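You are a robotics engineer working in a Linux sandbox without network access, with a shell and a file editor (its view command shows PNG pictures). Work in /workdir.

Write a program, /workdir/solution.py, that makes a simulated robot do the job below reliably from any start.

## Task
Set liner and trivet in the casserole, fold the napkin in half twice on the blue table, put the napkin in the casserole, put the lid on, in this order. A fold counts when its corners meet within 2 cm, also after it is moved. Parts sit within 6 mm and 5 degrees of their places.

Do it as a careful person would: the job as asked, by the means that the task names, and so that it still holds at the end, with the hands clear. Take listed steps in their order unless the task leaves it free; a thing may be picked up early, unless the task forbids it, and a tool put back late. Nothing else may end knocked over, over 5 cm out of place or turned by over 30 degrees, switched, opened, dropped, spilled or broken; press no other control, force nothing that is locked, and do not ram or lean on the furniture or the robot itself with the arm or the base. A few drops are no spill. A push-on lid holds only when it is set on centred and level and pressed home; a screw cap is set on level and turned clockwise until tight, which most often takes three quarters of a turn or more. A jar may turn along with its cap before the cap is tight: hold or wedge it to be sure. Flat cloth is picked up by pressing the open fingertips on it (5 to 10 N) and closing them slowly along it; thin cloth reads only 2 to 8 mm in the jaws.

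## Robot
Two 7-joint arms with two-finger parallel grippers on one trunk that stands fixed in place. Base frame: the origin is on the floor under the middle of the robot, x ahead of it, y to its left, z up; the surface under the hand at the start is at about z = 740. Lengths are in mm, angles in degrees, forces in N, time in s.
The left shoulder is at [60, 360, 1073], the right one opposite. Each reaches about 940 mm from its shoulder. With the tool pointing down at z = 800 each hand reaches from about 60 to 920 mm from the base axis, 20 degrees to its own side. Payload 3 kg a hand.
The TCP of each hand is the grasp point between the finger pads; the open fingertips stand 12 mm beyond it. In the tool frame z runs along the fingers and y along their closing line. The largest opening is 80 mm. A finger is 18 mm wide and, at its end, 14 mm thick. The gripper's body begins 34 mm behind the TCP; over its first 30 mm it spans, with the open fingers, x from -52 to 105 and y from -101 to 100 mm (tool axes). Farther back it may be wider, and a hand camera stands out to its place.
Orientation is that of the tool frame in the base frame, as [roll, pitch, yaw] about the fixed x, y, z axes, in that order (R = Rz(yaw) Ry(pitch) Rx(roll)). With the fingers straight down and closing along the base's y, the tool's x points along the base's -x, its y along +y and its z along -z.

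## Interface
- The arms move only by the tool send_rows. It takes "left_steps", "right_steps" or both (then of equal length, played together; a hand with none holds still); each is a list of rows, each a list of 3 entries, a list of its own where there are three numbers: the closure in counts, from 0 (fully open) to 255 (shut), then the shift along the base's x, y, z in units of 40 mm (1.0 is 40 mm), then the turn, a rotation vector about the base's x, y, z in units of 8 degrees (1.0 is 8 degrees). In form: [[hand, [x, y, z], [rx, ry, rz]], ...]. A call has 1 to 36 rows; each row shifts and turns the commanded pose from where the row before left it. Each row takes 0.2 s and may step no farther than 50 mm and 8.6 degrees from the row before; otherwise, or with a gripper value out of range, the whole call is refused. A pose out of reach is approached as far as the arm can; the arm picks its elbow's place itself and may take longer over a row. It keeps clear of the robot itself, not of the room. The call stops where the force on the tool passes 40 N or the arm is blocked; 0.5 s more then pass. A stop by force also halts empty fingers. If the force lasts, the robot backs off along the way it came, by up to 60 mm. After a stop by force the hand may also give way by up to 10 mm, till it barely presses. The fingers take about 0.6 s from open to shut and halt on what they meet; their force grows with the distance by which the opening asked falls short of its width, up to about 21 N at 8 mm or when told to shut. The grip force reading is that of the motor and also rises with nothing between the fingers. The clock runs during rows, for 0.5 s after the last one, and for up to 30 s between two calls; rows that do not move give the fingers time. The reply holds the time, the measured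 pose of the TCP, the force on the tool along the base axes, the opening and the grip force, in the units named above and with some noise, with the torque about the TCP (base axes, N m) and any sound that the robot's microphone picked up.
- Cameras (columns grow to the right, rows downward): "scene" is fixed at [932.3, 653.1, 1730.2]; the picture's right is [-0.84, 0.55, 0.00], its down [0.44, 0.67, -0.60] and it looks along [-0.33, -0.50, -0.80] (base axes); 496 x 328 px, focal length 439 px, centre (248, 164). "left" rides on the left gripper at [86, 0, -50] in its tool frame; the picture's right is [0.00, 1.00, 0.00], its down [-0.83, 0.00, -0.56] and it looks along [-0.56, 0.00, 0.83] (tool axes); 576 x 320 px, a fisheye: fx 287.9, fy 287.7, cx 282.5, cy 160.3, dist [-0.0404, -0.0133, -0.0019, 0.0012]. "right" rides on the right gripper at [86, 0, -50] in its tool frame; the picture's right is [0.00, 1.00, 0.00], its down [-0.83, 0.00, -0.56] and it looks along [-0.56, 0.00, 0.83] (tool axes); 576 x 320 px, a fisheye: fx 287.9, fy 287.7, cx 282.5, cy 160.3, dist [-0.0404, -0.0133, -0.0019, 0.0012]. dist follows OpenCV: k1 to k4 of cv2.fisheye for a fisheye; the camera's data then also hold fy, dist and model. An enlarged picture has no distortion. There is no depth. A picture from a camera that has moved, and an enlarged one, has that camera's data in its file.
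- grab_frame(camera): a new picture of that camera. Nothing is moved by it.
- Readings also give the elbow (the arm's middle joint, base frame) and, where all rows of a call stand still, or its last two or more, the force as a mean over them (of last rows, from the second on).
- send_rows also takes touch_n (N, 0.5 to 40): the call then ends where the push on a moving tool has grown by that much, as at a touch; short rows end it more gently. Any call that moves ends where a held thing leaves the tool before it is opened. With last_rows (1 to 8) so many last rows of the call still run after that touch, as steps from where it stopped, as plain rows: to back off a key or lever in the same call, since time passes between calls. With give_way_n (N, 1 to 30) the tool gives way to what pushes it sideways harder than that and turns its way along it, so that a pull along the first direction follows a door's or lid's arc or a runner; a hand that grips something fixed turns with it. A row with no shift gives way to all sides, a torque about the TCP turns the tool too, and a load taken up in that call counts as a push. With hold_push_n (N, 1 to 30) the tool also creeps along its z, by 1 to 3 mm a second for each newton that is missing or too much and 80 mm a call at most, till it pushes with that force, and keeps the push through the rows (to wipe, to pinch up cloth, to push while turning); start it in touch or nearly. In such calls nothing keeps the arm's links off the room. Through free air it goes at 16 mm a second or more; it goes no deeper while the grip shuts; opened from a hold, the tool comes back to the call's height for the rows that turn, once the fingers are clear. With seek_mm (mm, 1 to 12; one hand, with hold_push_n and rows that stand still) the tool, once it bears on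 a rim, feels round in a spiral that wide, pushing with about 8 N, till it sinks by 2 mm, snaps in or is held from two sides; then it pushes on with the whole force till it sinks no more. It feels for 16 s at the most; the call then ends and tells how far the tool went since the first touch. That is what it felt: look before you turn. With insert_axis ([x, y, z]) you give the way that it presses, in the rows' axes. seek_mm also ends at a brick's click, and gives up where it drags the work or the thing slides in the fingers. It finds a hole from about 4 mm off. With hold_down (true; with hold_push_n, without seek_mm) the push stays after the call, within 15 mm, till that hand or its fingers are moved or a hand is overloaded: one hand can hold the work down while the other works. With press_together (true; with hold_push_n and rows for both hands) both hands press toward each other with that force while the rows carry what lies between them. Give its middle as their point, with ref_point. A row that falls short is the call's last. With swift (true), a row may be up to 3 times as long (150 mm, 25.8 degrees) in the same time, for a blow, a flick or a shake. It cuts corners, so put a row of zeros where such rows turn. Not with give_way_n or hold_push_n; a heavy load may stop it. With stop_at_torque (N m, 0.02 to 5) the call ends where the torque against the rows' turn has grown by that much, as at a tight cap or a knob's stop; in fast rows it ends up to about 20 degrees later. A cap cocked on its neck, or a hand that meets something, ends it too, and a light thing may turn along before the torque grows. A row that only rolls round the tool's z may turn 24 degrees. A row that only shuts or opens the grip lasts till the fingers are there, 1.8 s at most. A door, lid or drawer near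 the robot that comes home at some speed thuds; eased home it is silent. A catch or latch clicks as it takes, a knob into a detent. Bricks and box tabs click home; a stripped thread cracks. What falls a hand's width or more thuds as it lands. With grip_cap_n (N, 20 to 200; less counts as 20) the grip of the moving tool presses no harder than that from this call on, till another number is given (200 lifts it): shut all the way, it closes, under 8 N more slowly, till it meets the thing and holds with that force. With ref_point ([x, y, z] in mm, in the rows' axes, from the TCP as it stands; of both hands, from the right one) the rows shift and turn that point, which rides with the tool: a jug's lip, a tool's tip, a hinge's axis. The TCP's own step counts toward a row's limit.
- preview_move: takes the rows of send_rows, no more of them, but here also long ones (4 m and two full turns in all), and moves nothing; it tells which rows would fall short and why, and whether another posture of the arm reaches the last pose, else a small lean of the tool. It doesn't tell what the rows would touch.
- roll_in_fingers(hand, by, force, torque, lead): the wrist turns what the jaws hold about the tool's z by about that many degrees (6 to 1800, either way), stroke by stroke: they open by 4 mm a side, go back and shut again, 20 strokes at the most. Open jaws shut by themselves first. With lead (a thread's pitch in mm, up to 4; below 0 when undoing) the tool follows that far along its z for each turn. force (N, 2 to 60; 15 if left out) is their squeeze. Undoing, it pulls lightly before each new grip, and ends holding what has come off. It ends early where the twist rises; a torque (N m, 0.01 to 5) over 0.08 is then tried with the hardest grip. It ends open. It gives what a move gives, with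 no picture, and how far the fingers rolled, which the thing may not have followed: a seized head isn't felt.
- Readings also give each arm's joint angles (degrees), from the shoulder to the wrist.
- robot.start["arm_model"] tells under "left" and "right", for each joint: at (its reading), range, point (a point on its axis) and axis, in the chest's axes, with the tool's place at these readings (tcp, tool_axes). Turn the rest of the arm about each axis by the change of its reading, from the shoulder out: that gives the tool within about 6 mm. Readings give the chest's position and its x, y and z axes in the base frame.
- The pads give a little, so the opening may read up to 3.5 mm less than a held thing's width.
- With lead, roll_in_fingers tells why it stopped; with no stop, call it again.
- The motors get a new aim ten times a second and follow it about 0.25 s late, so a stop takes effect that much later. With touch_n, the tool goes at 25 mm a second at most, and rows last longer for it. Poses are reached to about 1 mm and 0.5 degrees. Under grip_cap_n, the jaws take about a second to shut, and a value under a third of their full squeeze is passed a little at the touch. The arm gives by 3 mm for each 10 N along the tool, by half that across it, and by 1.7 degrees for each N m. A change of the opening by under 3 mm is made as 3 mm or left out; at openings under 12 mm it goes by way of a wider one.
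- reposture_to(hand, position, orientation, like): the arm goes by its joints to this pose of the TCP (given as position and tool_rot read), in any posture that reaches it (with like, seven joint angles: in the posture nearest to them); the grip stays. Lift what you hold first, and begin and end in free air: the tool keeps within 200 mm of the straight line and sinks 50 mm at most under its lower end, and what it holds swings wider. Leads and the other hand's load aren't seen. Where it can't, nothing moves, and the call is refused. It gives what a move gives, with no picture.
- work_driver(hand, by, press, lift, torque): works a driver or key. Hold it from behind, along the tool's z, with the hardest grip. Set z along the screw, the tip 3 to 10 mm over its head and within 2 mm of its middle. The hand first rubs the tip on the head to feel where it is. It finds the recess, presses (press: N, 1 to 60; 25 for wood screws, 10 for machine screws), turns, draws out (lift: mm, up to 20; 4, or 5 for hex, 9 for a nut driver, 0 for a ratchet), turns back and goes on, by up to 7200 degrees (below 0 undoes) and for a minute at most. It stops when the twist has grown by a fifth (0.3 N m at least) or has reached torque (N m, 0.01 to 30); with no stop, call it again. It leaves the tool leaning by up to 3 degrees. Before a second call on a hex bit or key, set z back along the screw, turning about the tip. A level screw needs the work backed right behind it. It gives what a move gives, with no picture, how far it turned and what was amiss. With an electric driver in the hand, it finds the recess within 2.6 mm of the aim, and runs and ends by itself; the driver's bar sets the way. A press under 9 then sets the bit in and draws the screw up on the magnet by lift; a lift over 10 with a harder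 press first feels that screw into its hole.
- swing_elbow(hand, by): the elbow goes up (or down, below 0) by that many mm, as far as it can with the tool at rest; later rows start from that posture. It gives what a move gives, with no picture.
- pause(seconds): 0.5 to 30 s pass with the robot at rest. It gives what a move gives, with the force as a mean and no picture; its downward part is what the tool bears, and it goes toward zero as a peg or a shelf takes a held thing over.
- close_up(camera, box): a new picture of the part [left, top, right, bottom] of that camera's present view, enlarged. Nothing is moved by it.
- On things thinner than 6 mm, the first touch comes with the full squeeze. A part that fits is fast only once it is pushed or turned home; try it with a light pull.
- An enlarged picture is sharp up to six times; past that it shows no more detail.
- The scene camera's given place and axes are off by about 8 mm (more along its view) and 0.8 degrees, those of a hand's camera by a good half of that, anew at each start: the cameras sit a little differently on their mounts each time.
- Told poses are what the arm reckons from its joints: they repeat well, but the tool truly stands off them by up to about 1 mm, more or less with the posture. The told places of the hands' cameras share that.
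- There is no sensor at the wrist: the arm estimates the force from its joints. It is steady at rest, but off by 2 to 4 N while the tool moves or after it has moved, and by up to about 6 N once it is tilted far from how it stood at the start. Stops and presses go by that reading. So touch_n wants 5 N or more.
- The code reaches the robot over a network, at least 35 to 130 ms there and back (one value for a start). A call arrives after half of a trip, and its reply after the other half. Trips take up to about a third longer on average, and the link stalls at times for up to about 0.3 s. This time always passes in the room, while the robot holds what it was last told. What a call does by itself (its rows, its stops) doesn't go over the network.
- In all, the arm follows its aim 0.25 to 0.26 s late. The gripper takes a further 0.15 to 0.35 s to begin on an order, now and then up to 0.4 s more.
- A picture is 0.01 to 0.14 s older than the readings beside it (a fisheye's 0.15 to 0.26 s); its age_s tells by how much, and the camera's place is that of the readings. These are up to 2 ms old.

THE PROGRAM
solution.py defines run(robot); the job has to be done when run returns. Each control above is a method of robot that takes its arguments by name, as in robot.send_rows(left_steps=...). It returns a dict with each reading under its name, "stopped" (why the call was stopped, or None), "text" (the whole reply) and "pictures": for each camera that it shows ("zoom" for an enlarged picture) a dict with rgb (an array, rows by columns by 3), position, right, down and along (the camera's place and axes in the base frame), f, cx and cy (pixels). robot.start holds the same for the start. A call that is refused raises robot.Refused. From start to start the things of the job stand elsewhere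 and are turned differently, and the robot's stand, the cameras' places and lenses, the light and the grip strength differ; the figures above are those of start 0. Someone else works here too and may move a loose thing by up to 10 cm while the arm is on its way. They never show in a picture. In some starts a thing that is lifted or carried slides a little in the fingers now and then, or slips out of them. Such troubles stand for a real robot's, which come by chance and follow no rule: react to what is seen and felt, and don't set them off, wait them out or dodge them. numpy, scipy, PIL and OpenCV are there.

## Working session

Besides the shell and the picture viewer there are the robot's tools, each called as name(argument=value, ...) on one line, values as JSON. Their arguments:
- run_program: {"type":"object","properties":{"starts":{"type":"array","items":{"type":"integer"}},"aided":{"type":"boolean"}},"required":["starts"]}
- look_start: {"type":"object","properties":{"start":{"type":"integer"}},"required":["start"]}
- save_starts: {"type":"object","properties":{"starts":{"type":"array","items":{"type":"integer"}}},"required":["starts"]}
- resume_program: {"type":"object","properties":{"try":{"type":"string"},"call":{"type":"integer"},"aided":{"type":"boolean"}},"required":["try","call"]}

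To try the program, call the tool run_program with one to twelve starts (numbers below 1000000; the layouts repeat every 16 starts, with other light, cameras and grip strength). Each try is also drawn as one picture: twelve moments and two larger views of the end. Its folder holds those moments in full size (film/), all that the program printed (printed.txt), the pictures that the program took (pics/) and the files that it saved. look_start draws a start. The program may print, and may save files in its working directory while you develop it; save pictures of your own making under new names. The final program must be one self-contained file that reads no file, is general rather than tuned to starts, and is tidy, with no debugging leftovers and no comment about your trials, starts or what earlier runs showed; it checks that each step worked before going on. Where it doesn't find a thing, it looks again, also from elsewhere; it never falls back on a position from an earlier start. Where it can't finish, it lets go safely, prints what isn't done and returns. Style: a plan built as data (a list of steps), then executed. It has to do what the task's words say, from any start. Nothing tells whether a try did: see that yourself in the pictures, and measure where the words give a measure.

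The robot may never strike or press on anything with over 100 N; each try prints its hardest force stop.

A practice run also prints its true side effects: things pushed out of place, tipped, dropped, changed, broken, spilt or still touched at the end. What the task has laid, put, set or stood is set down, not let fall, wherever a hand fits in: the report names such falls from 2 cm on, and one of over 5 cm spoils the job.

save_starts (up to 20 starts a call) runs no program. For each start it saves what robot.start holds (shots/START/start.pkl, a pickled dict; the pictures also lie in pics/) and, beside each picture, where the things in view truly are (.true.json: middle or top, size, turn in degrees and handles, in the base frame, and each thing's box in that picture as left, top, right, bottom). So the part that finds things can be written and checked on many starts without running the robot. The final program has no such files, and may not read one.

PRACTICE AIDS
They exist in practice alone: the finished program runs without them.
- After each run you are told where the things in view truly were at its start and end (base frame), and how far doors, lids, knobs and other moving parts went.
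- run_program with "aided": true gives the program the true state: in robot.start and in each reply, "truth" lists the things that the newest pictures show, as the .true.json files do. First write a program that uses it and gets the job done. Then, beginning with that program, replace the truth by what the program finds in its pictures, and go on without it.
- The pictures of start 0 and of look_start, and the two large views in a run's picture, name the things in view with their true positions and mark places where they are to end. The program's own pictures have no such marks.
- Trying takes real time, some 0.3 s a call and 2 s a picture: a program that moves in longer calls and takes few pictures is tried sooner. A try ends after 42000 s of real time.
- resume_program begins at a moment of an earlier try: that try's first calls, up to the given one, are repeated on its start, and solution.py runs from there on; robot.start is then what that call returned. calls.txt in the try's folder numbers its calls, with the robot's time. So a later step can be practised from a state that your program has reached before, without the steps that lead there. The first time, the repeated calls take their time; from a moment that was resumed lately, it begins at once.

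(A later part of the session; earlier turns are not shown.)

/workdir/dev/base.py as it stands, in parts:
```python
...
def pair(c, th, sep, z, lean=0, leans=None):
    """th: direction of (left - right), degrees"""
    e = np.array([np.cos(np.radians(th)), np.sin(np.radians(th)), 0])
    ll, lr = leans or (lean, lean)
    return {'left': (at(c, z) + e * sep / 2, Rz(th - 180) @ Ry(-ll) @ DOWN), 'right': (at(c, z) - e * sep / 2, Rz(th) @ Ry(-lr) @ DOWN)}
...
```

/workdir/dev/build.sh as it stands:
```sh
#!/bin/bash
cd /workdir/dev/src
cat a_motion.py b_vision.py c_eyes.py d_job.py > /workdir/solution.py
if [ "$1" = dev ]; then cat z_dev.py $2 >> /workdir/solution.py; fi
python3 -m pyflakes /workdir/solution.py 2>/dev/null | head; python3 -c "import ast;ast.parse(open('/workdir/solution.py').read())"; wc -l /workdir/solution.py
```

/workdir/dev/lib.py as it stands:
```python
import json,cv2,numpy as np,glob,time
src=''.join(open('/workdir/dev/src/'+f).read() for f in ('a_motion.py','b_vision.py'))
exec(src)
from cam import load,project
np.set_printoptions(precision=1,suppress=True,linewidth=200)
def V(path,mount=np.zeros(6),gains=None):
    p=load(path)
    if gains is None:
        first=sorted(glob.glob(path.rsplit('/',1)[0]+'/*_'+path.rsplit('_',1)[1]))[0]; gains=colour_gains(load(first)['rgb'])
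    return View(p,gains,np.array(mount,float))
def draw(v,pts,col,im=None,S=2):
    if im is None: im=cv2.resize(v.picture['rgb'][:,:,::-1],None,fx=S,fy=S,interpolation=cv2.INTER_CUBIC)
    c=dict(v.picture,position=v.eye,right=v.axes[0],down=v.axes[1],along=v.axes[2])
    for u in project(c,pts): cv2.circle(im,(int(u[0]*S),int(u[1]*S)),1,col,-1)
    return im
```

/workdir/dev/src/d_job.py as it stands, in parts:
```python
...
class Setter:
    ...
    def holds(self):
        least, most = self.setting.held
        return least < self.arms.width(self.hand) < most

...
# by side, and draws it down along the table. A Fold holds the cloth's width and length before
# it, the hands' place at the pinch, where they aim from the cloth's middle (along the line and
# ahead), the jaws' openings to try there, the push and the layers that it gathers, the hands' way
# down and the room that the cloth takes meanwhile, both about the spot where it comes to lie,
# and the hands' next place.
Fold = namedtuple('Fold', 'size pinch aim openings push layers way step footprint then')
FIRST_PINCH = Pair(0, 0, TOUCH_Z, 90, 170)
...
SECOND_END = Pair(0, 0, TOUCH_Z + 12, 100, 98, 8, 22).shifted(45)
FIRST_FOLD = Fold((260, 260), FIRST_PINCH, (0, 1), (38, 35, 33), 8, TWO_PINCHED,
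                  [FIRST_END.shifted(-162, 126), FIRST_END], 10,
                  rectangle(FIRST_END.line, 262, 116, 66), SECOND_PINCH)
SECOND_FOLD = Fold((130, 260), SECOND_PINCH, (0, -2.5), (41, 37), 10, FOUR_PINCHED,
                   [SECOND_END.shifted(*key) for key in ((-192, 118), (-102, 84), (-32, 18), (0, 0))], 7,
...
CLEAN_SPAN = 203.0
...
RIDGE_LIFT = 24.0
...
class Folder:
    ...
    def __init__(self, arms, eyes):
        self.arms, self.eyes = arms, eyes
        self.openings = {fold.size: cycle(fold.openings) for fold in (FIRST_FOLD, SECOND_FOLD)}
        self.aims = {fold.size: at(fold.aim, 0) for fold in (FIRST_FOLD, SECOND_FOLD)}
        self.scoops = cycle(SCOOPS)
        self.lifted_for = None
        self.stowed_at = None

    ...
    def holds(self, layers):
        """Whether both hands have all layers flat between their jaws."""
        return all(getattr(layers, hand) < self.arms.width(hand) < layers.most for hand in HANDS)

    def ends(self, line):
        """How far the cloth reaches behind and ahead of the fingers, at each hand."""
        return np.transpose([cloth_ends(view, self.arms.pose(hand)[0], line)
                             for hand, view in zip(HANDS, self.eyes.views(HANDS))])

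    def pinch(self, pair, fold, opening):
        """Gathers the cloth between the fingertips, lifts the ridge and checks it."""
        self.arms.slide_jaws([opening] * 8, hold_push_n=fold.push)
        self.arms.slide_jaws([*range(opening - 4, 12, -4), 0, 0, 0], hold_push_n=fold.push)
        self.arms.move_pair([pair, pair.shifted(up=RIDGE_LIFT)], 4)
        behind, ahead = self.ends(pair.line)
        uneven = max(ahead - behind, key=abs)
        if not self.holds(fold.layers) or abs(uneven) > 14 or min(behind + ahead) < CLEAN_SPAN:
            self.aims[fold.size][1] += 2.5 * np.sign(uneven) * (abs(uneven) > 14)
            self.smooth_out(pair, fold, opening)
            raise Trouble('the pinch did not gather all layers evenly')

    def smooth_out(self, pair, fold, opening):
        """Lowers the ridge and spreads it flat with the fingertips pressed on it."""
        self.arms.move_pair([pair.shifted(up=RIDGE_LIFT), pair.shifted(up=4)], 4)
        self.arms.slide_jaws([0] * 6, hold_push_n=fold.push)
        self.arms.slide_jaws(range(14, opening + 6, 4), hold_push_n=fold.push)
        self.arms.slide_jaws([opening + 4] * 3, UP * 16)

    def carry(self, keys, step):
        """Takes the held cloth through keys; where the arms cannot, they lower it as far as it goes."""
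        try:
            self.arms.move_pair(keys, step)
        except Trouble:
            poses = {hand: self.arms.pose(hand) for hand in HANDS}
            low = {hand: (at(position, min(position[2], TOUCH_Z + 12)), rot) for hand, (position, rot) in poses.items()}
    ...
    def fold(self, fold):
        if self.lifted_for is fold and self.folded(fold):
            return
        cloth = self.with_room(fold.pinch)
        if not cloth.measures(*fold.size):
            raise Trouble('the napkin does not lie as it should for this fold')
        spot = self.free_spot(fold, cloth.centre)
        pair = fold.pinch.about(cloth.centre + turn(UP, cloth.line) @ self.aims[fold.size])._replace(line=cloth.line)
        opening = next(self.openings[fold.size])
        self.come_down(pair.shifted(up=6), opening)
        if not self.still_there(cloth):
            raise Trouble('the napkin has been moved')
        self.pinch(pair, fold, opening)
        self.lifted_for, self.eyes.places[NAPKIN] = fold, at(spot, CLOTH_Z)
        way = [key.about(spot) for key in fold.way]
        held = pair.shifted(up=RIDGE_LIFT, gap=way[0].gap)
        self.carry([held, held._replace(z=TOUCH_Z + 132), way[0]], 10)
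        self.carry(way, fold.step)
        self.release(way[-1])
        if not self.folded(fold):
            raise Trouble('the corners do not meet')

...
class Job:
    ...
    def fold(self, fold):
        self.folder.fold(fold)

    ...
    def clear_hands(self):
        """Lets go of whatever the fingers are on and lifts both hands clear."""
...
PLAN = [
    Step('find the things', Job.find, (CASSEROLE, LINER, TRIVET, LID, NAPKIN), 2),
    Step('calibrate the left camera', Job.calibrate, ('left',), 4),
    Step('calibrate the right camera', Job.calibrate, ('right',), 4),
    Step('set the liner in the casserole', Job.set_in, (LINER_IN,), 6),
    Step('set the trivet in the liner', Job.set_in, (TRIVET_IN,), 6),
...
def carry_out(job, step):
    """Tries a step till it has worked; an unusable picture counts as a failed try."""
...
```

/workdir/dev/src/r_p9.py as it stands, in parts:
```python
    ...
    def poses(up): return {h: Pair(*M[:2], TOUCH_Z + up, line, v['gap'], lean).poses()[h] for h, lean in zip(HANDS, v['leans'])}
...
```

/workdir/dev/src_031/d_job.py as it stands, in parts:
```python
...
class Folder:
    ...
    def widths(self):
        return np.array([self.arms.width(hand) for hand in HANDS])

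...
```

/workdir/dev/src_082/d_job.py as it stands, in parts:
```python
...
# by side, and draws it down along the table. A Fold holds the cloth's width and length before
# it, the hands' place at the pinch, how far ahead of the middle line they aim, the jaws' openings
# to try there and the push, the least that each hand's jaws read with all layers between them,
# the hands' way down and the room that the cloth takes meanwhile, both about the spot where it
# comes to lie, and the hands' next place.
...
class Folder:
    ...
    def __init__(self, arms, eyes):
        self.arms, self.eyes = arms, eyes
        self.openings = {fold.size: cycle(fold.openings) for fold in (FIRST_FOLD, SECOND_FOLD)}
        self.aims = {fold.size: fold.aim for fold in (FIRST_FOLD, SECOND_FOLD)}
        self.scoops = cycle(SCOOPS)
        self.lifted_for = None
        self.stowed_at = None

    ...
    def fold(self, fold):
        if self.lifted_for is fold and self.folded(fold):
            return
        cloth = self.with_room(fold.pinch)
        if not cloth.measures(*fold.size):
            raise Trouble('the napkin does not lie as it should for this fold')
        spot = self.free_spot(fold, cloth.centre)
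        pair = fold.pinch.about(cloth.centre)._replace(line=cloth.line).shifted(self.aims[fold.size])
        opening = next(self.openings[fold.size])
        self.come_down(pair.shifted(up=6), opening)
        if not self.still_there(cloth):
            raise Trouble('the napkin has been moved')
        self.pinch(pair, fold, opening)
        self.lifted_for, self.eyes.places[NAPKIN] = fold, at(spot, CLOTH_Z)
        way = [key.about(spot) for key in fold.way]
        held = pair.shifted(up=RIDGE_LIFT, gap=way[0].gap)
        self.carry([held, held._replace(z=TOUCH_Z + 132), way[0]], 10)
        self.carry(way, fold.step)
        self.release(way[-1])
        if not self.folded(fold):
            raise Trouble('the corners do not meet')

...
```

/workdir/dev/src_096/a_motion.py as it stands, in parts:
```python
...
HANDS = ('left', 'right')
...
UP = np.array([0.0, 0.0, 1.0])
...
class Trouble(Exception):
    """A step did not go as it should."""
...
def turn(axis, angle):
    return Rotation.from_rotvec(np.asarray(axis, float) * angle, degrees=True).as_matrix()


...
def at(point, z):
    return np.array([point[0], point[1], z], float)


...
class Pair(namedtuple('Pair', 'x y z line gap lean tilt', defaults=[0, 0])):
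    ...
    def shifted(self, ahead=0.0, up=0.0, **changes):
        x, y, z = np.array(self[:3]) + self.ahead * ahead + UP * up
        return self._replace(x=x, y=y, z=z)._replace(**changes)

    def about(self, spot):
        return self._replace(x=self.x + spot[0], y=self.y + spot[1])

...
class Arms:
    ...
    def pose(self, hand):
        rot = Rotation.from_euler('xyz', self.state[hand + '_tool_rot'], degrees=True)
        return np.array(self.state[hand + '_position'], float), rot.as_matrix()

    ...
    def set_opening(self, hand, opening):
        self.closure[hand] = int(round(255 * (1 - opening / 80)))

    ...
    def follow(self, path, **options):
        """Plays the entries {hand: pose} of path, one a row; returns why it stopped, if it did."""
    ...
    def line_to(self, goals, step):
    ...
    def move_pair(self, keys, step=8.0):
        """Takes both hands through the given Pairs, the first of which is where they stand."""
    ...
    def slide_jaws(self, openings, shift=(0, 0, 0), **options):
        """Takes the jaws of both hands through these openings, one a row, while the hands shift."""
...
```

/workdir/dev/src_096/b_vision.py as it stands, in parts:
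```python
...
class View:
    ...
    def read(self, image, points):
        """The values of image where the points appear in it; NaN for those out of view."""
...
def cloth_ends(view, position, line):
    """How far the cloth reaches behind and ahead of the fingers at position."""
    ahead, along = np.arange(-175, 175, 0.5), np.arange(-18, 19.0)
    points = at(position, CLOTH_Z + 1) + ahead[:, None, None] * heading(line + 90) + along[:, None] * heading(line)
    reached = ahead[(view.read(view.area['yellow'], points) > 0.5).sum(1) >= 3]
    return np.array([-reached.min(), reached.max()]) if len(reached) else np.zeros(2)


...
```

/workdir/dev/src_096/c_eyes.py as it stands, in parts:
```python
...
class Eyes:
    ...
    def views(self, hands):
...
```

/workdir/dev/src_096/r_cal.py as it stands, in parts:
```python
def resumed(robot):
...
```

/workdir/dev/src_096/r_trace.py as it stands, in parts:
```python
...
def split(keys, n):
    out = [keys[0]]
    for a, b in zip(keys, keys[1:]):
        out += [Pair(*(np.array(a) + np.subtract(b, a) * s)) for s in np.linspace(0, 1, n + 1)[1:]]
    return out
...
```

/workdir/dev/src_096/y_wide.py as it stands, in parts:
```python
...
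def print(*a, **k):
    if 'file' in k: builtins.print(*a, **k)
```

```bash
cd /workdir/dev && cp -r src src_138 && python3 - <<'E'
p='src/d_job.py'; s=open(p).read()
old=s[s.index("    def ends(self, line):"):s.index("        self.arms.slide_jaws([0] * 6, hold_push_n=fold.push)")]
new='''    def ends(self, line):
        """How far the cloth reaches behind and ahead of the fingers, at each hand."""
        return np.transpose([cloth_ends(view, self.arms.pose(hand)[0], line)
                             for hand, view in zip(HANDS, self.eyes.views(HANDS))])

    def pinch(self, pair, fold, opening):
        """Gathers the cloth between the fingertips and lifts the ridge; a bad ridge is smoothed out."""
        self.arms.slide_jaws([opening] * 8, hold_push_n=fold.push)
        self.arms.slide_jaws([*range(opening - 4, 12, -4), 0, 0, 0], hold_push_n=fold.push)
        try:
            self.arms.move_pair([pair, pair.shifted(up=RIDGE_LIFT)], 4)
            self.check_ridge(pair.line, fold)
        except Trouble:
            self.smooth_out(pair, fold, opening)
            raise

    def check_ridge(self, line, fold):
        """Checks that all layers are held at their middle; if it is missed, the next try aims nearer to it."""
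        behind, ahead = self.ends(line)
        uneven = max(ahead - behind, key=abs)
        if abs(uneven) > 14:
            self.aims[fold.size] += 2.5 * np.sign(uneven)
            raise Trouble('the pinch missed the middle of the napkin')
        if not self.holds(fold.layers) or min(behind + ahead) < CLEAN_SPAN:
            raise Trouble('the pinch did not gather all layers evenly')

    def smooth_out(self, pair, fold, opening):
        """Lowers the ridge and spreads it flat with the fingertips pressed on it."""
        self.arms.follow(self.arms.line_to(pair.shifted(up=4).poses(), 4))
'''
s=s.replace(old,new)
s=s.replace('''# it, the hands' place at the pinch, where they aim from the cloth's middle (along the line and
# ahead), the jaws' openings to try there, the push and the layers that it gathers, the hands' way
# down and the room that the cloth takes meanwhile, both about the spot where it comes to lie,
# and the hands' next place.''','''# it, the hands' place at the pinch, how far ahead of the middle line they aim, the jaws' openings
# to try there, the push and the layers that it gathers, the hands' way down and the room that the
# cloth takes meanwhile, both about the spot where it comes to lie, and the hands' next place.''')
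s=s.replace("FIRST_PINCH, (0, 1), (38, 35, 33)","FIRST_PINCH, 1, (38, 35, 33)").replace("SECOND_PINCH, (0, -2.5), (41, 37)","SECOND_PINCH, -2.5, (41, 37)")
s=s.replace("fold.size: at(fold.aim, 0) for","fold.size: fold.aim for")
s=s.replace("pair = fold.pinch.about(cloth.centre + turn(UP, cloth.line) @ self.aims[fold.size])._replace(line=cloth.line)","pair = fold.pinch.about(cloth.centre)._replace(line=cloth.line).shifted(self.aims[fold.size])")
open(p,'w').write(s)
E
diff src_138/d_job.py src/d_job.py; cat src/r_sm.py src/r_sm2.py src/r_pinch.py; grep -h "does not\|Not done\|left the tool" ../runs/*/printed.txt | sed 's/row [0-9]*/row N/' | sort | uniq -c | sort -rn | head -30
```

```text
257,260c257,259
< # it, the hands' place at the pinch, where they aim from the cloth's middle (along the line and
< # ahead), the jaws' openings to try there, the push and the layers that it gathers, the hands' way
< # down and the room that the cloth takes meanwhile, both about the spot where it comes to lie,
< # and the hands' next place.
---
> # it, the hands' place at the pinch, how far ahead of the middle line they aim, the jaws' openings
> # to try there, the push and the layers that it gathers, the hands' way down and the room that the
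> # cloth takes meanwhile, both about the spot where it comes to lie, and the hands' next place.
266c265
< FIRST_FOLD = Fold((260, 260), FIRST_PINCH, (0, 1), (38, 35, 33), 8, TWO_PINCHED,
---
> FIRST_FOLD = Fold((260, 260), FIRST_PINCH, 1, (38, 35, 33), 8, TWO_PINCHED,
269c268
< SECOND_FOLD = Fold((130, 260), SECOND_PINCH, (0, -2.5), (41, 37), 10, FOUR_PINCHED,
---
> SECOND_FOLD = Fold((130, 260), SECOND_PINCH, -2.5, (41, 37), 10, FOUR_PINCHED,
296c295
<         self.aims = {fold.size: at(fold.aim, 0) for fold in (FIRST_FOLD, SECOND_FOLD)}
---
>         self.aims = {fold.size: fold.aim for fold in (FIRST_FOLD, SECOND_FOLD)}
374c373
<         """Gathers the cloth between the fingertips, lifts the ridge and checks it."""
---
>         """Gathers the cloth between the fingertips and lifts the ridge; a bad ridge is smoothed out."""
377,381c376,379
<         self.arms.move_pair([pair, pair.shifted(up=RIDGE_LIFT)], 4)
<         behind, ahead = self.ends(pair.line)
<         uneven = max(ahead - behind, key=abs)
<         if not self.holds(fold.layers) or abs(uneven) > 14 or min(behind + ahead) < CLEAN_SPAN:
<             self.aims[fold.size][1] += 2.5 * np.sign(uneven) * (abs(uneven) > 14)
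---
>         try:
>             self.arms.move_pair([pair, pair.shifted(up=RIDGE_LIFT)], 4)
>             self.check_ridge(pair.line, fold)
>         except Trouble:
382a381,390
>             raise
> 
>     def check_ridge(self, line, fold):
>         """Checks that all layers are held at their middle; if it is missed, the next try aims nearer to it."""
>         behind, ahead = self.ends(line)
>         uneven = max(ahead - behind, key=abs)
>         if abs(uneven) > 14:
>             self.aims[fold.size] += 2.5 * np.sign(uneven)
>             raise Trouble('the pinch missed the middle of the napkin')
>         if not self.holds(fold.layers) or min(behind + ahead) < CLEAN_SPAN:
387c395
<         self.arms.move_pair([pair.shifted(up=RIDGE_LIFT), pair.shifted(up=4)], 4)
---
>         self.arms.follow(self.arms.line_to(pair.shifted(up=4).poses(), 4))
419c427
<         pair = fold.pinch.about(cloth.centre + turn(UP, cloth.line) @ self.aims[fold.size])._replace(line=cloth.line)
---
>         pair = fold.pinch.about(cloth.centre)._replace(line=cloth.line).shifted(self.aims[fold.size])
def run(robot):
    job, mid, line = resumed(robot)
    next(job.folder.openings[FIRST_FOLD.size])
    job.folder.smooth_out(FIRST_PINCH.about(mid)._replace(line=line), FIRST_FOLD, 38); job.clear_hands()
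    for step in PLAN[5:7]:
        if not carry_out(job, step): break
def run(robot):
    job, mid, line = resumed(robot)
    job.folder.openings[SECOND_FOLD.size] = cycle([OPEN])
    job.folder.smooth_out(SECOND_PINCH.about(mid)._replace(line=line), SECOND_FOLD, SPREAD); job.clear_hands()
    carry_out(job, PLAN[6]._replace(tries=1))
    for l in open('log.txt'):
        if 'drawn' in l or ' cloth' in l: print(' '.join(l.split()[2:]))
OPEN, SPREAD = 37, 41

np.set_printoptions(precision=1, suppress=True)
def own(robot):
    robot.pause(seconds=0.5)
    for t in robot.grab_frame(camera='scene')['truth']:
        if t['name'] == 'napkin': return np.array(t['own_corners'])
    for t in robot.grab_frame(camera='right')['truth']:
        if t['name'] == 'napkin': return np.array(t['own_corners'])
def run(robot):
    v = dict(aim=0, along=0, opening=41, push=10, step=4, rows=1, turn=0); v.update(V)
    arms = Arms(robot)
    L, R = arms.pose('left')[0], arms.pose('right')[0]
    line = bearing(L - R)
    pair = Pair(*((L + R) / 2 + v['along'] * heading(line))[:2], TOUCH_Z, line, 100, 8).shifted(v['aim'])
    for h in HANDS: arms.set_opening(h, 41)
    C0 = own(robot)
    if v['aim'] or v['along']: arms.move_all(pair.shifted(up=6).poses(), 3)
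    o = v['opening']
    if o != 41: arms.grip(HANDS, o)
    arms.slide_jaws([o] * 8, hold_push_n=v['push'])
    arms.slide_jaws([w for w in range(o - v['step'], 12, -v['step']) for _ in range(v['rows'])] + [0, 0, 0], hold_push_n=v['push'])
    arms.move_pair([pair, pair.shifted(up=24)], 4)
    e = heading(line + 90); d = (C0 - own(robot)) @ e * np.sign((C0 - C0.mean(0)) @ e)
    print(V, [arms.width(h) for h in HANDS], d.round().astype(int)[[0, 1, 3, 2]])
     48 fold the napkin in half again: the napkin does not lie as it should for this fold
     18 set the trivet in the liner: stopped in row N (left hand): the held thing left the tool; the commanded pose is now the measured one
     18 fold the napkin in half: the napkin does not lie as it should for this fold
     15 Not done: fold the napkin in half again; put the napkin in the casserole; put the lid on
     14 set the liner in the casserole: stopped in row N (right hand): the held thing left the tool; the commanded pose is now the measured one
     12 put the lid on: stopped in row N (left hand): the held thing left the tool; the commanded pose is now the measured one
      9 Not done: again; trial; again; trial; again; trial; again; trial
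      8 Not done: relay; trial; relay; trial; relay; trial; relay; trial; relay; trial
      8 Not done: put the napkin in the casserole; put the lid on
      6 Not done: set the trivet in the liner; put the lid on
      5 put the lid on: stopped in row N (right hand): the held thing left the tool; the commanded pose is now the measured one
      5 Not done: fold the napkin in half; fold the napkin in half again; put the napkin in the casserole; put the lid on
      3 put the napkin in the casserole: the napkin does not lie folded
      3 Not done: relay; trial; relay; trial; relay; trial; relay; trial
      3 Not done: put the lid on
      2 stopped in row N (right hand): the held thing left the tool; the commanded pose is now the measured one
      2 Not done: set the trivet in the liner; fold the napkin in half; fold the napkin in half again; put the napkin in the casserole; put the lid on
      1 stopped in row N (left hand): the held thing left the tool; the commanded pose is now the measured one stopped in row 7 (left hand): the held thing left the tool; the commanded pose is now the measured one
      1 fold the napkin in half: stopped in row N (left hand): the held thing left the tool; the commanded pose is now the measured one
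      1 fold the napkin in half again: stopped in row N (right hand): the held thing left the tool; the commanded pose is now the measured one
      1 fold the napkin in half again: stopped in row N (left hand): the held thing left the tool; the commanded pose is now the measured one
      1 TROUBLE stopped in row N (left hand): the held thing left the tool; the commanded pose is now the measured one
      1 Not done: set the liner in the casserole; set the trivet in the liner; fold the napkin in half; fold the napkin in half again; relay; relay; relay; relay; relay; relay; put the napkin in the casserole
      1 Not done: set the liner in the casserole; set the trivet in the liner; fold the napkin in half; fold the napkin in half again; put the napkin in the casserole; put the lid on
      1 Not done: relay; trial; relay; trial; relay; trial
      1 Not done: fold the napkin in half; trial; again; trial; again; trial; again; trial; again; trial
      1 <run_path>.Trouble: stopped in row N (left hand): the held thing left the tool; the commanded pose is now the measured one
      1   [3.0s real] l [449.4, 450.4, 1049.7] [180.0, 0.0, 179.9] F[0.4, 1.8, -0.7] w79.9 | r [668.4, -348.8, 831.4] [-179.7, 0.2, 179.9] F[0.3, -0.4, 0.5] w0.0 t=9.7 stop=stopped in row N (right hand): the held thing left the tool; the commanded pose is now the measured one
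      1   [2.3s real] l [551.6, 525.1, 817.5] [-179.9, -0.2, 180.0] F[1.6, 0.7, -1.4] w0.0 | r [666.1, -342.6, 884.0] [-179.8, 0.2, -179.7] F[0.6, 0.2, 0.5] w32.6 t=64.7 stop=stopped in row N (left hand): the held thing left the tool; the commanded pose is now the measured one
      1   [0.5s real] l [449.3, 450.5, 1049.7] [180.0, 0.0, 180.0] F[0.4, 1.8, -1.0] w79.9 | r [668.4, -348.7, 831.4] [-179.7, 0.2, 179.9] F[0.2, -0.4, 0.6] w0.0 t=10.3 stop=stopped in row N (right hand): the held thing left the tool; the commanded pose is now the measured one
```

```bash
cd /workdir/dev && cat src/x_res.py && cat > src/r_stop.py <<'E'
def run(robot):
    job, mid, line = resumed(robot)
    f = job.folder
    opening = next(f.openings[FIRST_FOLD.size])
    for h in HANDS: job.arms.set_opening(h, opening)
    pair = FIRST_PINCH.about(mid)._replace(line=line)
    try:
        f.pinch(pair, FIRST_FOLD, opening)
        print('no stop this time')
        f.smooth_out(pair, FIRST_FOLD, opening)
    except Trouble as t:
        print(t)
    job.clear_hands()
    for step in PLAN[5:7]:
        if not carry_out(job, step): break
    for l in open('log.txt'):
        if 'drawn' in l or ' cloth' in l: print(' '.join(l.split()[2:]))
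E
./build.sh dev "x_res.py r_stop.py"
```

```text
def hang(arms, tag=''):
    arms.robot.grab_frame(camera='right')
    l, r = arms.pose('left')[0], arms.pose('right')[0]; m = (l + r) / 2; line = bearing(l - r)
    C = own() - m
    print(tag, 'z %.0f' % (m[2] - 752), 'v', (C @ heading(line + 90)).round().astype(int).tolist(), 'h', (own()[:, 2] - 740).astype(int).tolist(), 'u', (C @ heading(line)).round().astype(int).tolist())
def run(robot):
    arms = Arms(Spy(robot)); arms.closure = dict.fromkeys(HANDS, 255)
    m = (arms.pose('left')[0] + arms.pose('right')[0]) / 2
    spot = np.round((m - np.array(SECOND_FOLD.way[0][:3])) / 5) * 5
    way = [k.about(spot) for k in SECOND_FOLD.way]
    print(spot, m, way[0])
    arms.move_pair(way, 7); hang(arms, 'as before')
    top = way[0]
    arms.move_pair([way[-1], way[-1].shifted(-10, 20), way[-1].shifted(-70, z=top.z), top], 10); hang(arms, 'up again')
    for k in range(3):
        arms.move_pair(way, 7); hang(arms, 'again')
        arms.move_pair([way[-1], way[-1].shifted(-10, 20), way[-1].shifted(-70, z=top.z), top], 10); hang(arms, 'up again')
1428 /workdir/solution.py
```

```bash
cd /workdir/dev && grep -ln "def resumed" src/*.py; grep -A16 "def resumed" $(grep -l "def resumed" src/*.py | head -1); cat src/r_cal.py
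```

```text
src/r_cal.py
def resumed(robot):
    robot = Spy(robot); job = Job(robot); e = job.eyes
    robot.grab_frame(camera='scene')
    for h, m in zip(HANDS, [[0.2, -1.4, 6.4, -1.5, 2.2, 2.1], [-1.5, 5.1, 5.4, -1.2, -3.6, 2.8]]): e.mount[h] = np.array(m) / [1, 1, 1, 10, 10, 10]
    e.table_edge = 390.5066101272138; e.top[LINER] = 802; e.top[TRIVET] = 772
    for p in (CASSEROLE, LINER, TRIVET): e.places[p] = at(true(CASSEROLE)['centre'], e.top[p])
    e.places[LID] = at(true(LID)['centre'], e.top[LID])
    L, R = job.arms.pose('left')[0], job.arms.pose('right')[0]
    e.places[NAPKIN] = at((L + R) / 2, CLOTH_Z)
    for h in HANDS: job.arms.set_opening(h, job.arms.width(h) * (job.arms.width(h) > 12))
    return job, (L + R) / 2, bearing(L - R)


def resumed(robot):
    robot = Spy(robot); job = Job(robot); e = job.eyes
    robot.grab_frame(camera='scene')
    for h, m in zip(HANDS, [[0.2, -1.4, 6.4, -1.5, 2.2, 2.1], [-1.5, 5.1, 5.4, -1.2, -3.6, 2.8]]): e.mount[h] = np.array(m) / [1, 1, 1, 10, 10, 10]
    e.table_edge = 390.5066101272138; e.top[LINER] = 802; e.top[TRIVET] = 772
    for p in (CASSEROLE, LINER, TRIVET): e.places[p] = at(true(CASSEROLE)['centre'], e.top[p])
    e.places[LID] = at(true(LID)['centre'], e.top[LID])
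    L, R = job.arms.pose('left')[0], job.arms.pose('right')[0]
    e.places[NAPKIN] = at((L + R) / 2, CLOTH_Z)
    for h in HANDS: job.arms.set_opening(h, job.arms.width(h) * (job.arms.width(h) > 12))
    return job, (L + R) / 2, bearing(L - R)
```

```bash
cd /workdir/dev && grep "mount\|edge" ../runs/122_start3015/log.txt; ./build.sh dev "r_cal.py r_stop.py"
```

```text
   14 #12  edge 445.0525896414342
   30 #27 mount [ 0.7  1.7 -5.6] [0.5 2.1 0.8] scatter 0.30
   51 #46 mount [-5.5 -1.1 -3.4] [3.4 0.9 5. ] scatter 0.33
1423 /workdir/solution.py
```

```bash
cd /workdir/dev && sed -e 's/\[\[0.2, -1.4, 6.4, -1.5, 2.2, 2.1\], \[-1.5, 5.1, 5.4, -1.2, -3.6, 2.8\]\]/[[0.7, 1.7, -5.6, 0.5, 2.1, 0.8], [-5.5, -1.1, -3.4, 3.4, 0.9, 5.0]]/; s/390.5066101272138/445.05/' src/r_cal.py > src/r_cal2.py && ./build.sh dev "r_cal2.py r_stop.py"
```

```text
1423 /workdir/solution.py
```

resume_program(try="122_start3015", call=142, aided=true)

```text
start 3015: the program ran to its end; ended at 381 s after 74 calls; force stops 0; side effects: none; picture: runs/139_start3015/film.png
truly, at the start (base frame, mm): casserole middle [624.0, -67.0, 768.0], turned -89.0 degrees; steel liner middle [652.0, -337.0, 767.0], turned -5.0 degrees; steel trivet middle [688.0, 542.0, 750.0], turned 50.0 degrees; napkin middle [620.0, 238.0, 741.0], its own corners [[484.0, 358.0, 741.0], [505.0, 100.0, 743.0], [756.0, 117.0, 743.0], [742.0, 375.0, 742.0]], 100% lying open; blue table top [800.0, 100.0, 740.0], turned -90.0 degrees; casserole top [624.0, -67.0, 756.0], turned -89.0 degrees; casserole lid middle [902.0, 143.0, 763.0], turned 88.0 degrees
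truly, at the end (base frame, mm): casserole middle [623.0, -67.0, 768.0], turned -89.0 degrees; steel liner middle [624.0, -66.0, 775.0], turned -7.0 degrees; steel trivet middle [624.0, -65.0, 762.0], turned 53.0 degrees; napkin middle [567.0, 222.0, 743.0], its own corners [[640.0, 171.0, 744.0], [632.0, 173.0, 742.0], [629.0, 167.0, 741.0], [639.0, 169.0, 745.0]], 26% lying open; blue table top [800.0, 100.0, 740.0], turned -90.0 degrees; casserole top [623.0, -67.0, 756.0], turned -89.0 degrees; casserole lid middle [902.0, 143.0, 763.0], turned 88.0 degrees
no stop this time
extent [106 104 108 108] w [2. 2.] drawn
cloth [618. 266.] line 94.5 256x253 box [-130. 129. -129. 129.] own [[129,129],[-130,126],[-130,-128],[129,-129]] S 364 top 4.0
extent [106 104 108 108] w [2. 2.] drawn [20 20 21 21]
cloth [583. 226.] line 134.6 124x257 box [ -65. 61. -129. 129.] own [[-60,-130],[-59,130],[-65,129],[-64,-129]] S 260 top 13.0
cloth [584. 226.] line 135.0 124x256 box [ -64. 62. -128. 130.] own [[-61,-129],[-57,130],[-64,130],[-64,-128]] S 260 top 13.0
extent [118 119 108 114] w [4.1 2.9] drawn [19 22 19 23]
cloth [567. 225.] line 97.9 127x127 box [-65. 65. -63. 64.] own [[-63,-65],[-60,-57],[-66,-53],[-65,-63]] S 12 top 21.0
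```

```bash
cd /workdir/dev && cat > src/r_stop2.py <<'E'
def run(robot):
    job, mid, line = resumed(robot)
    f = job.folder
    opening = next(f.openings[FIRST_FOLD.size])
    print(f.widths())
    f.smooth_out(FIRST_PINCH.about(mid)._replace(line=line), FIRST_FOLD, opening)
    job.clear_hands()
    for step in PLAN[5:7]:
        if not carry_out(job, step): break
    for l in open('log.txt'):
        if 'drawn' in l or ' cloth' in l: print(' '.join(l.split()[2:]))
E
./build.sh dev "r_cal2.py r_stop2.py"
```

```text
1417 /workdir/solution.py
```

resume_program(try="122_start3015", call=145, aided=true)

```text
start 3015: the program ran to its end; ended at 380 s after 67 calls; force stops 0; side effects: none; picture: runs/140_start3015/film.png
truly, at the start (base frame, mm): casserole middle [624.0, -67.0, 768.0], turned -89.0 degrees; steel liner middle [652.0, -337.0, 767.0], turned -5.0 degrees; steel trivet middle [688.0, 542.0, 750.0], turned 50.0 degrees; napkin middle [620.0, 238.0, 741.0], its own corners [[484.0, 358.0, 741.0], [505.0, 100.0, 743.0], [756.0, 117.0, 743.0], [742.0, 375.0, 742.0]], 100% lying open; blue table top [800.0, 100.0, 740.0], turned -90.0 degrees; casserole top [624.0, -67.0, 756.0], turned -89.0 degrees; casserole lid middle [902.0, 143.0, 763.0], turned 88.0 degrees
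truly, at the end (base frame, mm): casserole middle [623.0, -67.0, 768.0], turned -89.0 degrees; steel liner middle [624.0, -66.0, 775.0], turned -7.0 degrees; steel trivet middle [624.0, -65.0, 762.0], turned 53.0 degrees; napkin middle [567.0, 223.0, 743.0], its own corners [[641.0, 172.0, 743.0], [637.0, 177.0, 742.0], [632.0, 171.0, 741.0], [639.0, 169.0, 745.0]], 27% lying open; blue table top [800.0, 100.0, 740.0], turned -90.0 degrees; casserole top [623.0, -67.0, 756.0], turned -89.0 degrees; casserole lid middle [902.0, 143.0, 763.0], turned 88.0 degrees
[2. 2.]
cloth [614. 265.] line 93.9 256x253 box [-131. 130. -129. 129.] own [[129,129],[-131,127],[-129,-128],[130,-129]] S 365 top 4.0
extent [106 105 108 108] w [2. 2.] drawn [20 20 21 20]
cloth [583. 226.] line 135.1 125x257 box [ -64. 61. -129. 130.] own [[-59,-130],[-58,130],[-64,130],[-64,-129]] S 260 top 13.0
cloth [583. 226.] line 135.0 125x257 box [ -65. 61. -129. 130.] own [[-60,-130],[-59,130],[-65,130],[-65,-129]] S 260 top 13.0
extent [120 116 109 114] w [3.8 3.4] drawn [20 21 20 21]
cloth [567. 224.] line 98.1 126x128 box [-65. 66. -63. 64.] own [[-62,-66],[-57,-63],[-62,-57],[-65,-63]] S 9 top 21.0
```

```bash
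cd /workdir/dev && ./build.sh && awk 'length>120' ../solution.py | wc -l && cp ../solution.py final_141.py && grep -n "open(\|truth\|print(" ../solution.py
```

```text
1276 /workdir/solution.py
0
1266:            print(f'{step.title}: {trouble}')
1276:    print('Not done: ' + '; '.join(step.title for step in to_do) if to_do else 'Done.')
```

run_program(starts=[4000,4001,4002,4003,4004,4005,4006,4007,4008,4009,4010,4011])

```text
start 4000: the program ran to its end; ended at 499 s after 281 calls; force stops 0; side effects: none; picture: runs/141_start4000/film.png
truly, at the start (base frame, mm): casserole middle [498.0, -149.0, 768.0], turned -96.0 degrees; steel liner middle [669.0, -461.0, 767.0], turned -122.0 degrees; steel trivet middle [554.0, 423.0, 750.0], turned 29.0 degrees; napkin middle [500.0, 133.0, 741.0], its own corners [[367.0, 257.0, 741.0], [380.0, -2.0, 742.0], [632.0, 8.0, 743.0], [626.0, 267.0, 742.0]], 100% lying open; blue table top [700.0, 0.0, 740.0], turned -90.0 degrees; casserole top [498.0, -149.0, 756.0], turned -96.0 degrees; casserole lid middle [856.0, 51.0, 763.0], turned -134.0 degrees
truly, at the end (base frame, mm): casserole middle [497.0, -149.0, 768.0], turned -96.0 degrees; blue table top [700.0, 0.0, 740.0], turned -90.0 degrees; casserole lid middle [499.0, -149.0, 817.0], turned -134.0 degrees
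Done.

start 4001: the program ran to its end; ended at 539 s after 295 calls; force stops 0; side effects: none; picture: runs/141_start4001/film.png
truly, at the start (base frame, mm): casserole middle [540.0, -216.0, 768.0], turned -106.0 degrees; steel liner middle [477.0, -517.0, 767.0], turned -87.0 degrees; steel trivet middle [647.0, 396.0, 750.0], turned 77.0 degrees; napkin middle [520.0, 88.0, 741.0], its own corners [[384.0, 208.0, 741.0], [405.0, -50.0, 743.0], [656.0, -33.0, 743.0], [642.0, 225.0, 742.0]], 100% lying open; blue table top [700.0, -50.0, 740.0], turned -90.0 degrees; casserole top [540.0, -216.0, 756.0], turned -106.0 degrees; casserole lid middle [857.0, 0.0, 763.0], turned 103.0 degrees
truly, at the end (base frame, mm): casserole middle [539.0, -216.0, 768.0], turned -106.0 degrees; steel liner middle [541.0, -217.0, 775.0], turned -85.0 degrees; steel trivet middle [541.0, -215.0, 762.0], turned 77.0 degrees; blue table top [700.0, -50.0, 740.0], turned -90.0 degrees; casserole lid middle [541.0, -217.0, 817.0], turned 103.0 degrees
set the liner in the casserole: the liner has been moved
Done.

start 4002: the program ran to its end; ended at 555 s after 319 calls; force stops 0; side effects: none; picture: runs/141_start4002/film.png
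truly, at the start (base frame, mm): casserole middle [496.0, -159.0, 768.0], turned -91.0 degrees; steel liner middle [523.0, -466.0, 767.0], turned -34.0 degrees; steel trivet middle [578.0, 430.0, 750.0], turned -170.0 degrees; napkin middle [520.0, 138.0, 741.0], its own corners [[384.0, 258.0, 741.0], [405.0, 0.0, 743.0], [656.0, 17.0, 743.0], [642.0, 275.0, 742.0]], 100% lying open; blue table top [700.0, 0.0, 740.0], turned -90.0 degrees; casserole top [496.0, -159.0, 756.0], turned -91.0 degrees; casserole lid middle [844.0, 65.0, 763.0], turned 87.0 degrees
truly, at the end (base frame, mm): casserole middle [495.0, -159.0, 768.0], turned -91.0 degrees; steel liner middle [496.0, -159.0, 775.0], turned -38.0 degrees; steel trivet middle [496.0, -157.0, 762.0], turned -173.0 degrees; blue table top [700.0, 0.0, 740.0], turned -90.0 degrees; casserole lid middle [497.0, -158.0, 817.0], turned 86.0 degrees
set the trivet in the liner: the trivet has slipped out
set the trivet in the liner: stopped in row 5 (left hand): the held thing left the tool; the commanded pose is now the measured one
Done.

start 4003: the program ran to its end; ended at 540 s after 305 calls; force stops 0; side effects: none; picture: runs/141_start4003/film.png
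truly, at the start (base frame, mm): casserole middle [482.0, -195.0, 768.0], turned -89.0 degrees; steel liner middle [469.0, -516.0, 767.0], turned 132.0 degrees; steel trivet middle [603.0, 375.0, 750.0], turned 15.0 degrees; napkin middle [520.0, 88.0, 741.0], its own corners [[384.0, 208.0, 741.0], [405.0, -50.0, 743.0], [656.0, -33.0, 743.0], [642.0, 225.0, 742.0]], 100% lying open; blue table top [700.0, -50.0, 740.0], turned -90.0 degrees; casserole top [482.0, -195.0, 756.0], turned -89.0 degrees; casserole lid middle [850.0, -39.0, 763.0], turned 21.0 degrees
truly, at the end (base frame, mm): casserole middle [482.0, -195.0, 768.0], turned -89.0 degrees; steel liner middle [484.0, -196.0, 775.0], turned 130.0 degrees; steel trivet middle [483.0, -194.0, 762.0], turned 14.0 degrees; napkin middle [483.0, -197.0, 758.0], its own corners [[525.0, -274.0, 759.0], [523.0, -272.0, 758.0], [520.0, -275.0, 757.0], [524.0, -275.0, 761.0]], 27% lying open; blue table top [700.0, -50.0, 740.0], turned -90.0 degrees; casserole lid middle [484.0, -195.0, 817.0], turned 21.0 degrees
put the lid on: stopped in row 5 (right hand): the held thing left the tool; the commanded pose is now the measured one
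put the lid on: the lid has been moved
Done.

start 4004: the program ran to its end; ended at 585 s after 326 calls; force stops 0; side effects: none; picture: runs/141_start4004/film.png
truly, at the start (base frame, mm): casserole middle [492.0, -195.0, 768.0], turned -94.0 degrees; steel liner middle [550.0, -504.0, 767.0], turned 64.0 degrees; steel trivet middle [501.0, 405.0, 750.0], turned -61.0 degrees; napkin middle [520.0, 88.0, 741.0], its own corners [[384.0, 208.0, 741.0], [405.0, -50.0, 743.0], [656.0, -33.0, 743.0], [642.0, 225.0, 742.0]], 100% lying open; blue table top [700.0, -50.0, 740.0], turned -90.0 degrees; casserole top [492.0, -195.0, 756.0], turned -94.0 degrees; casserole lid middle [867.0, 42.0, 763.0], turned 65.0 degrees
truly, at the end (base frame, mm): casserole middle [492.0, -195.0, 768.0], turned -94.0 degrees; blue table top [700.0, -50.0, 740.0], turned -90.0 degrees; casserole lid middle [495.0, -193.0, 817.0], turned 65.0 degrees
put the lid on: stopped in row 7 (left hand): the held thing left the tool; the commanded pose is now the measured one
put the lid on: the lid has been moved
Done.

start 4005: the program ran to its end; ended at 498 s after 279 calls; force stops 0; side effects: none; picture: runs/141_start4005/film.png
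truly, at the start (base frame, mm): casserole middle [504.0, -244.0, 768.0], turned 90.0 degrees; steel liner middle [544.0, -521.0, 767.0], turned -10.0 degrees; steel trivet middle [439.0, 422.0, 750.0], turned -20.0 degrees; napkin middle [520.0, 88.0, 741.0], its own corners [[384.0, 208.0, 741.0], [405.0, -50.0, 743.0], [656.0, -33.0, 743.0], [642.0, 225.0, 742.0]], 100% lying open; blue table top [700.0, -50.0, 740.0], turned -90.0 degrees; casserole top [504.0, -244.0, 756.0], turned 90.0 degrees; casserole lid middle [821.0, 22.0, 763.0], turned -107.0 degrees
truly, at the end (base frame, mm): casserole middle [503.0, -244.0, 768.0], turned 90.0 degrees; steel liner middle [505.0, -244.0, 775.0], turned -7.0 degrees; steel trivet middle [507.0, -242.0, 762.0], turned -23.0 degrees; napkin middle [508.0, -246.0, 758.0], its own corners [[548.0, -323.0, 760.0], [547.0, -321.0, 758.0], [542.0, -324.0, 757.0], [547.0, -324.0, 762.0]], 27% lying open; blue table top [700.0, -50.0, 740.0], turned -90.0 degrees; casserole lid middle [505.0, -243.0, 817.0], turned -106.0 degrees
Done.

start 4006: the program ran to its end; ended at 519 s after 273 calls; force stops 0; side effects: none; picture: runs/141_start4006/film.png
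truly, at the start (base frame, mm): casserole middle [582.0, -172.0, 768.0], turned -90.0 degrees; steel liner middle [608.0, -474.0, 767.0], turned -161.0 degrees; steel trivet middle [627.0, 426.0, 750.0], turned 124.0 degrees; napkin middle [520.0, 138.0, 741.0], its own corners [[384.0, 258.0, 741.0], [405.0, 0.0, 743.0], [656.0, 17.0, 743.0], [642.0, 275.0, 742.0]], 100% lying open; blue table top [700.0, 0.0, 740.0], turned -90.0 degrees; casserole top [582.0, -172.0, 756.0], turned -90.0 degrees; casserole lid middle [879.0, 20.0, 763.0], turned -102.0 degrees
truly, at the end (base frame, mm): casserole middle [581.0, -172.0, 768.0], turned -90.0 degrees; steel liner middle [583.0, -172.0, 775.0], turned -158.0 degrees; steel trivet middle [584.0, -170.0, 762.0], turned 124.0 degrees; napkin middle [585.0, -176.0, 758.0], its own corners [[632.0, -250.0, 760.0], [630.0, -248.0, 758.0], [625.0, -250.0, 757.0], [632.0, -250.0, 762.0]], 27% lying open; blue table top [700.0, 0.0, 740.0], turned -90.0 degrees; casserole top [581.0, -172.0, 756.0], turned -90.0 degrees; casserole lid middle [584.0, -172.0, 817.0], turned -101.0 degrees
Done.

start 4007: the program ran to its end; ended at 505 s after 273 calls; force stops 0; side effects: none; picture: runs/141_start4007/film.png
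truly, at the start (base frame, mm): casserole middle [624.0, -67.0, 768.0], turned -89.0 degrees; steel liner middle [652.0, -337.0, 767.0], turned -5.0 degrees; steel trivet middle [688.0, 542.0, 750.0], turned 50.0 degrees; napkin middle [620.0, 238.0, 741.0], its own corners [[484.0, 358.0, 741.0], [505.0, 100.0, 743.0], [756.0, 117.0, 743.0], [742.0, 375.0, 742.0]], 100% lying open; blue table top [800.0, 100.0, 740.0], turned -90.0 degrees; casserole top [624.0, -67.0, 756.0], turned -89.0 degrees; casserole lid middle [902.0, 143.0, 763.0], turned 88.0 degrees
truly, at the end (base frame, mm): casserole middle [623.0, -67.0, 768.0], turned -90.0 degrees; steel liner middle [625.0, -66.0, 775.0], turned -8.0 degrees; blue table top [800.0, 100.0, 740.0], turned -90.0 degrees; casserole lid middle [625.0, -67.0, 817.0], turned 89.0 degrees
Done.

start 4008: the program ran to its end; ended at 467 s after 254 calls; force stops 0; side effects: none; picture: runs/141_start4008/film.png
truly, at the start (base frame, mm): casserole middle [494.0, -245.0, 768.0], turned -91.0 degrees; steel liner middle [493.0, -565.0, 767.0], turned -121.0 degrees; steel trivet middle [643.0, 386.0, 750.0], turned 94.0 degrees; napkin middle [482.0, 34.0, 741.0], its own corners [[349.0, 157.0, 741.0], [363.0, -101.0, 742.0], [615.0, -90.0, 743.0], [607.0, 168.0, 742.0]], 100% lying open; blue table top [700.0, -100.0, 740.0], turned -90.0 degrees; casserole top [494.0, -245.0, 756.0], turned -91.0 degrees; casserole lid middle [822.0, 41.0, 763.0], turned 1.0 degrees
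truly, at the end (base frame, mm): casserole middle [493.0, -245.0, 768.0], turned -91.0 degrees; steel liner middle [495.0, -245.0, 775.0], turned -121.0 degrees; napkin middle [495.0, -249.0, 759.0], its own corners [[531.0, -329.0, 759.0], [531.0, -325.0, 758.0], [527.0, -328.0, 757.0], [530.0, -330.0, 762.0]], 27% lying open; blue table top [700.0, -100.0, 740.0], turned -90.0 degrees; casserole lid middle [496.0, -244.0, 817.0], turned 1.0 degrees
Done.

start 4009: the program ran to its end; ended at 546 s after 302 calls; force stops 0; side effects: none; picture: runs/141_start4009/film.png
truly, at the start (base frame, mm): casserole middle [550.0, -176.0, 768.0], turned 177.0 degrees; steel liner middle [523.0, -487.0, 767.0], turned -179.0 degrees; steel trivet middle [671.0, 474.0, 750.0], turned 165.0 degrees; napkin middle [570.0, 138.0, 741.0], its own corners [[434.0, 258.0, 741.0], [455.0, 0.0, 743.0], [706.0, 17.0, 743.0], [692.0, 275.0, 742.0]], 100% lying open; blue table top [750.0, 0.0, 740.0], turned -90.0 degrees; casserole top [550.0, -176.0, 756.0], turned 177.0 degrees; casserole lid middle [912.0, -101.0, 763.0], turned 67.0 degrees
truly, at the end (base frame, mm): casserole middle [549.0, -176.0, 768.0], turned 177.0 degrees; steel liner middle [551.0, -176.0, 775.0], turned -179.0 degrees; steel trivet middle [551.0, -175.0, 762.0], turned 165.0 degrees; blue table top [750.0, 0.0, 740.0], turned -90.0 degrees; casserole lid middle [552.0, -175.0, 817.0], turned 68.0 degrees
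set the trivet in the liner: the trivet has been moved
Done.

start 4010: the program ran to its end; ended at 531 s after 287 calls; force stops 0; side effects: none; picture: runs/141_start4010/film.png
truly, at the start (base frame, mm): casserole middle [542.0, -234.0, 768.0], turned -91.0 degrees; steel liner middle [536.0, -524.0, 767.0], turned 17.0 degrees; steel trivet middle [589.0, 376.0, 750.0], turned 124.0 degrees; napkin middle [559.0, 81.0, 741.0], its own corners [[430.0, 209.0, 741.0], [436.0, -50.0, 742.0], [688.0, -47.0, 743.0], [688.0, 211.0, 742.0]], 100% lying open; blue table top [750.0, -50.0, 740.0], turned -90.0 degrees; casserole top [542.0, -234.0, 756.0], turned -91.0 degrees; casserole lid middle [897.0, -172.0, 763.0], turned 137.0 degrees
truly, at the end (base frame, mm): casserole middle [541.0, -234.0, 768.0], turned -91.0 degrees; steel liner middle [541.0, -235.0, 775.0], turned 19.0 degrees; steel trivet middle [541.0, -234.0, 762.0], turned 127.0 degrees; blue table top [750.0, -50.0, 740.0], turned -90.0 degrees; casserole lid middle [541.0, -235.0, 817.0], turned 136.0 degrees
set the trivet in the liner: the trivet has been moved
Done.

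start 4011: the program ran to its end; ended at 494 s after 275 calls; force stops 0; side effects: none; picture: runs/141_start4011/film.png
truly, at the start (base frame, mm): casserole middle [508.0, -188.0, 768.0], turned -93.0 degrees; steel liner middle [588.0, -511.0, 767.0], turned -61.0 degrees; steel trivet middle [541.0, 359.0, 750.0], turned 6.0 degrees; napkin middle [487.0, 113.0, 741.0], its own corners [[347.0, 228.0, 741.0], [376.0, -29.0, 742.0], [627.0, -3.0, 743.0], [604.0, 254.0, 742.0]], 100% lying open; blue table top [700.0, -50.0, 740.0], turned -90.0 degrees; casserole top [508.0, -188.0, 756.0], turned -93.0 degrees; casserole lid middle [828.0, -72.0, 763.0], turned -113.0 degrees
truly, at the end (base frame, mm): casserole middle [508.0, -188.0, 768.0], turned -93.0 degrees; steel liner middle [510.0, -188.0, 775.0], turned -63.0 degrees; steel trivet middle [510.0, -186.0, 762.0], turned 7.0 degrees; blue table top [700.0, -50.0, 740.0], turned -90.0 degrees; casserole lid middle [511.0, -188.0, 817.0], turned -113.0 degrees
Done.
```

```bash
cd /workdir/dev && cmp final_141.py ../solution.py && echo same && python3 chk.py 141
```

```text
same
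start4000 table #213 128x129 [133. 134.] in #245 123x122 [127. 126.]
start4001 table #228 126x128 [131. 132.] in #260 121x121 [126. 125.]
start4002 table #244 127x128 [131. 133.] in #276 125x125 [127. 129.]
start4003 table #197 127x127 [132. 131.] in #229 126x125 [127. 130.]
start4004 table #212 130x131 [134. 134.] in #244 124x123 [127. 128.]
start4005 table #211 127x129 [134. 135.] in #243 125x125 [128. 128.]
start4006 table #193 127x128 [130. 132.] in #225 130x131 [133. 134.]
start4007 table #205 125x125 [130. 129.] in #237 126x127 [128. 129.]
start4008 table #186 126x128 [131. 131.] in #218 127x125 [129. 130.]
start4009 table #223 126x127 [131. 131.] in #255 128x129 [131. 131.]
start4010 table #213 125x127 [129. 131.] in #245 123x125 [127. 129.]
start4011 table #208 129x130 [134. 133.] in #240 125x126 [127. 129.]
```

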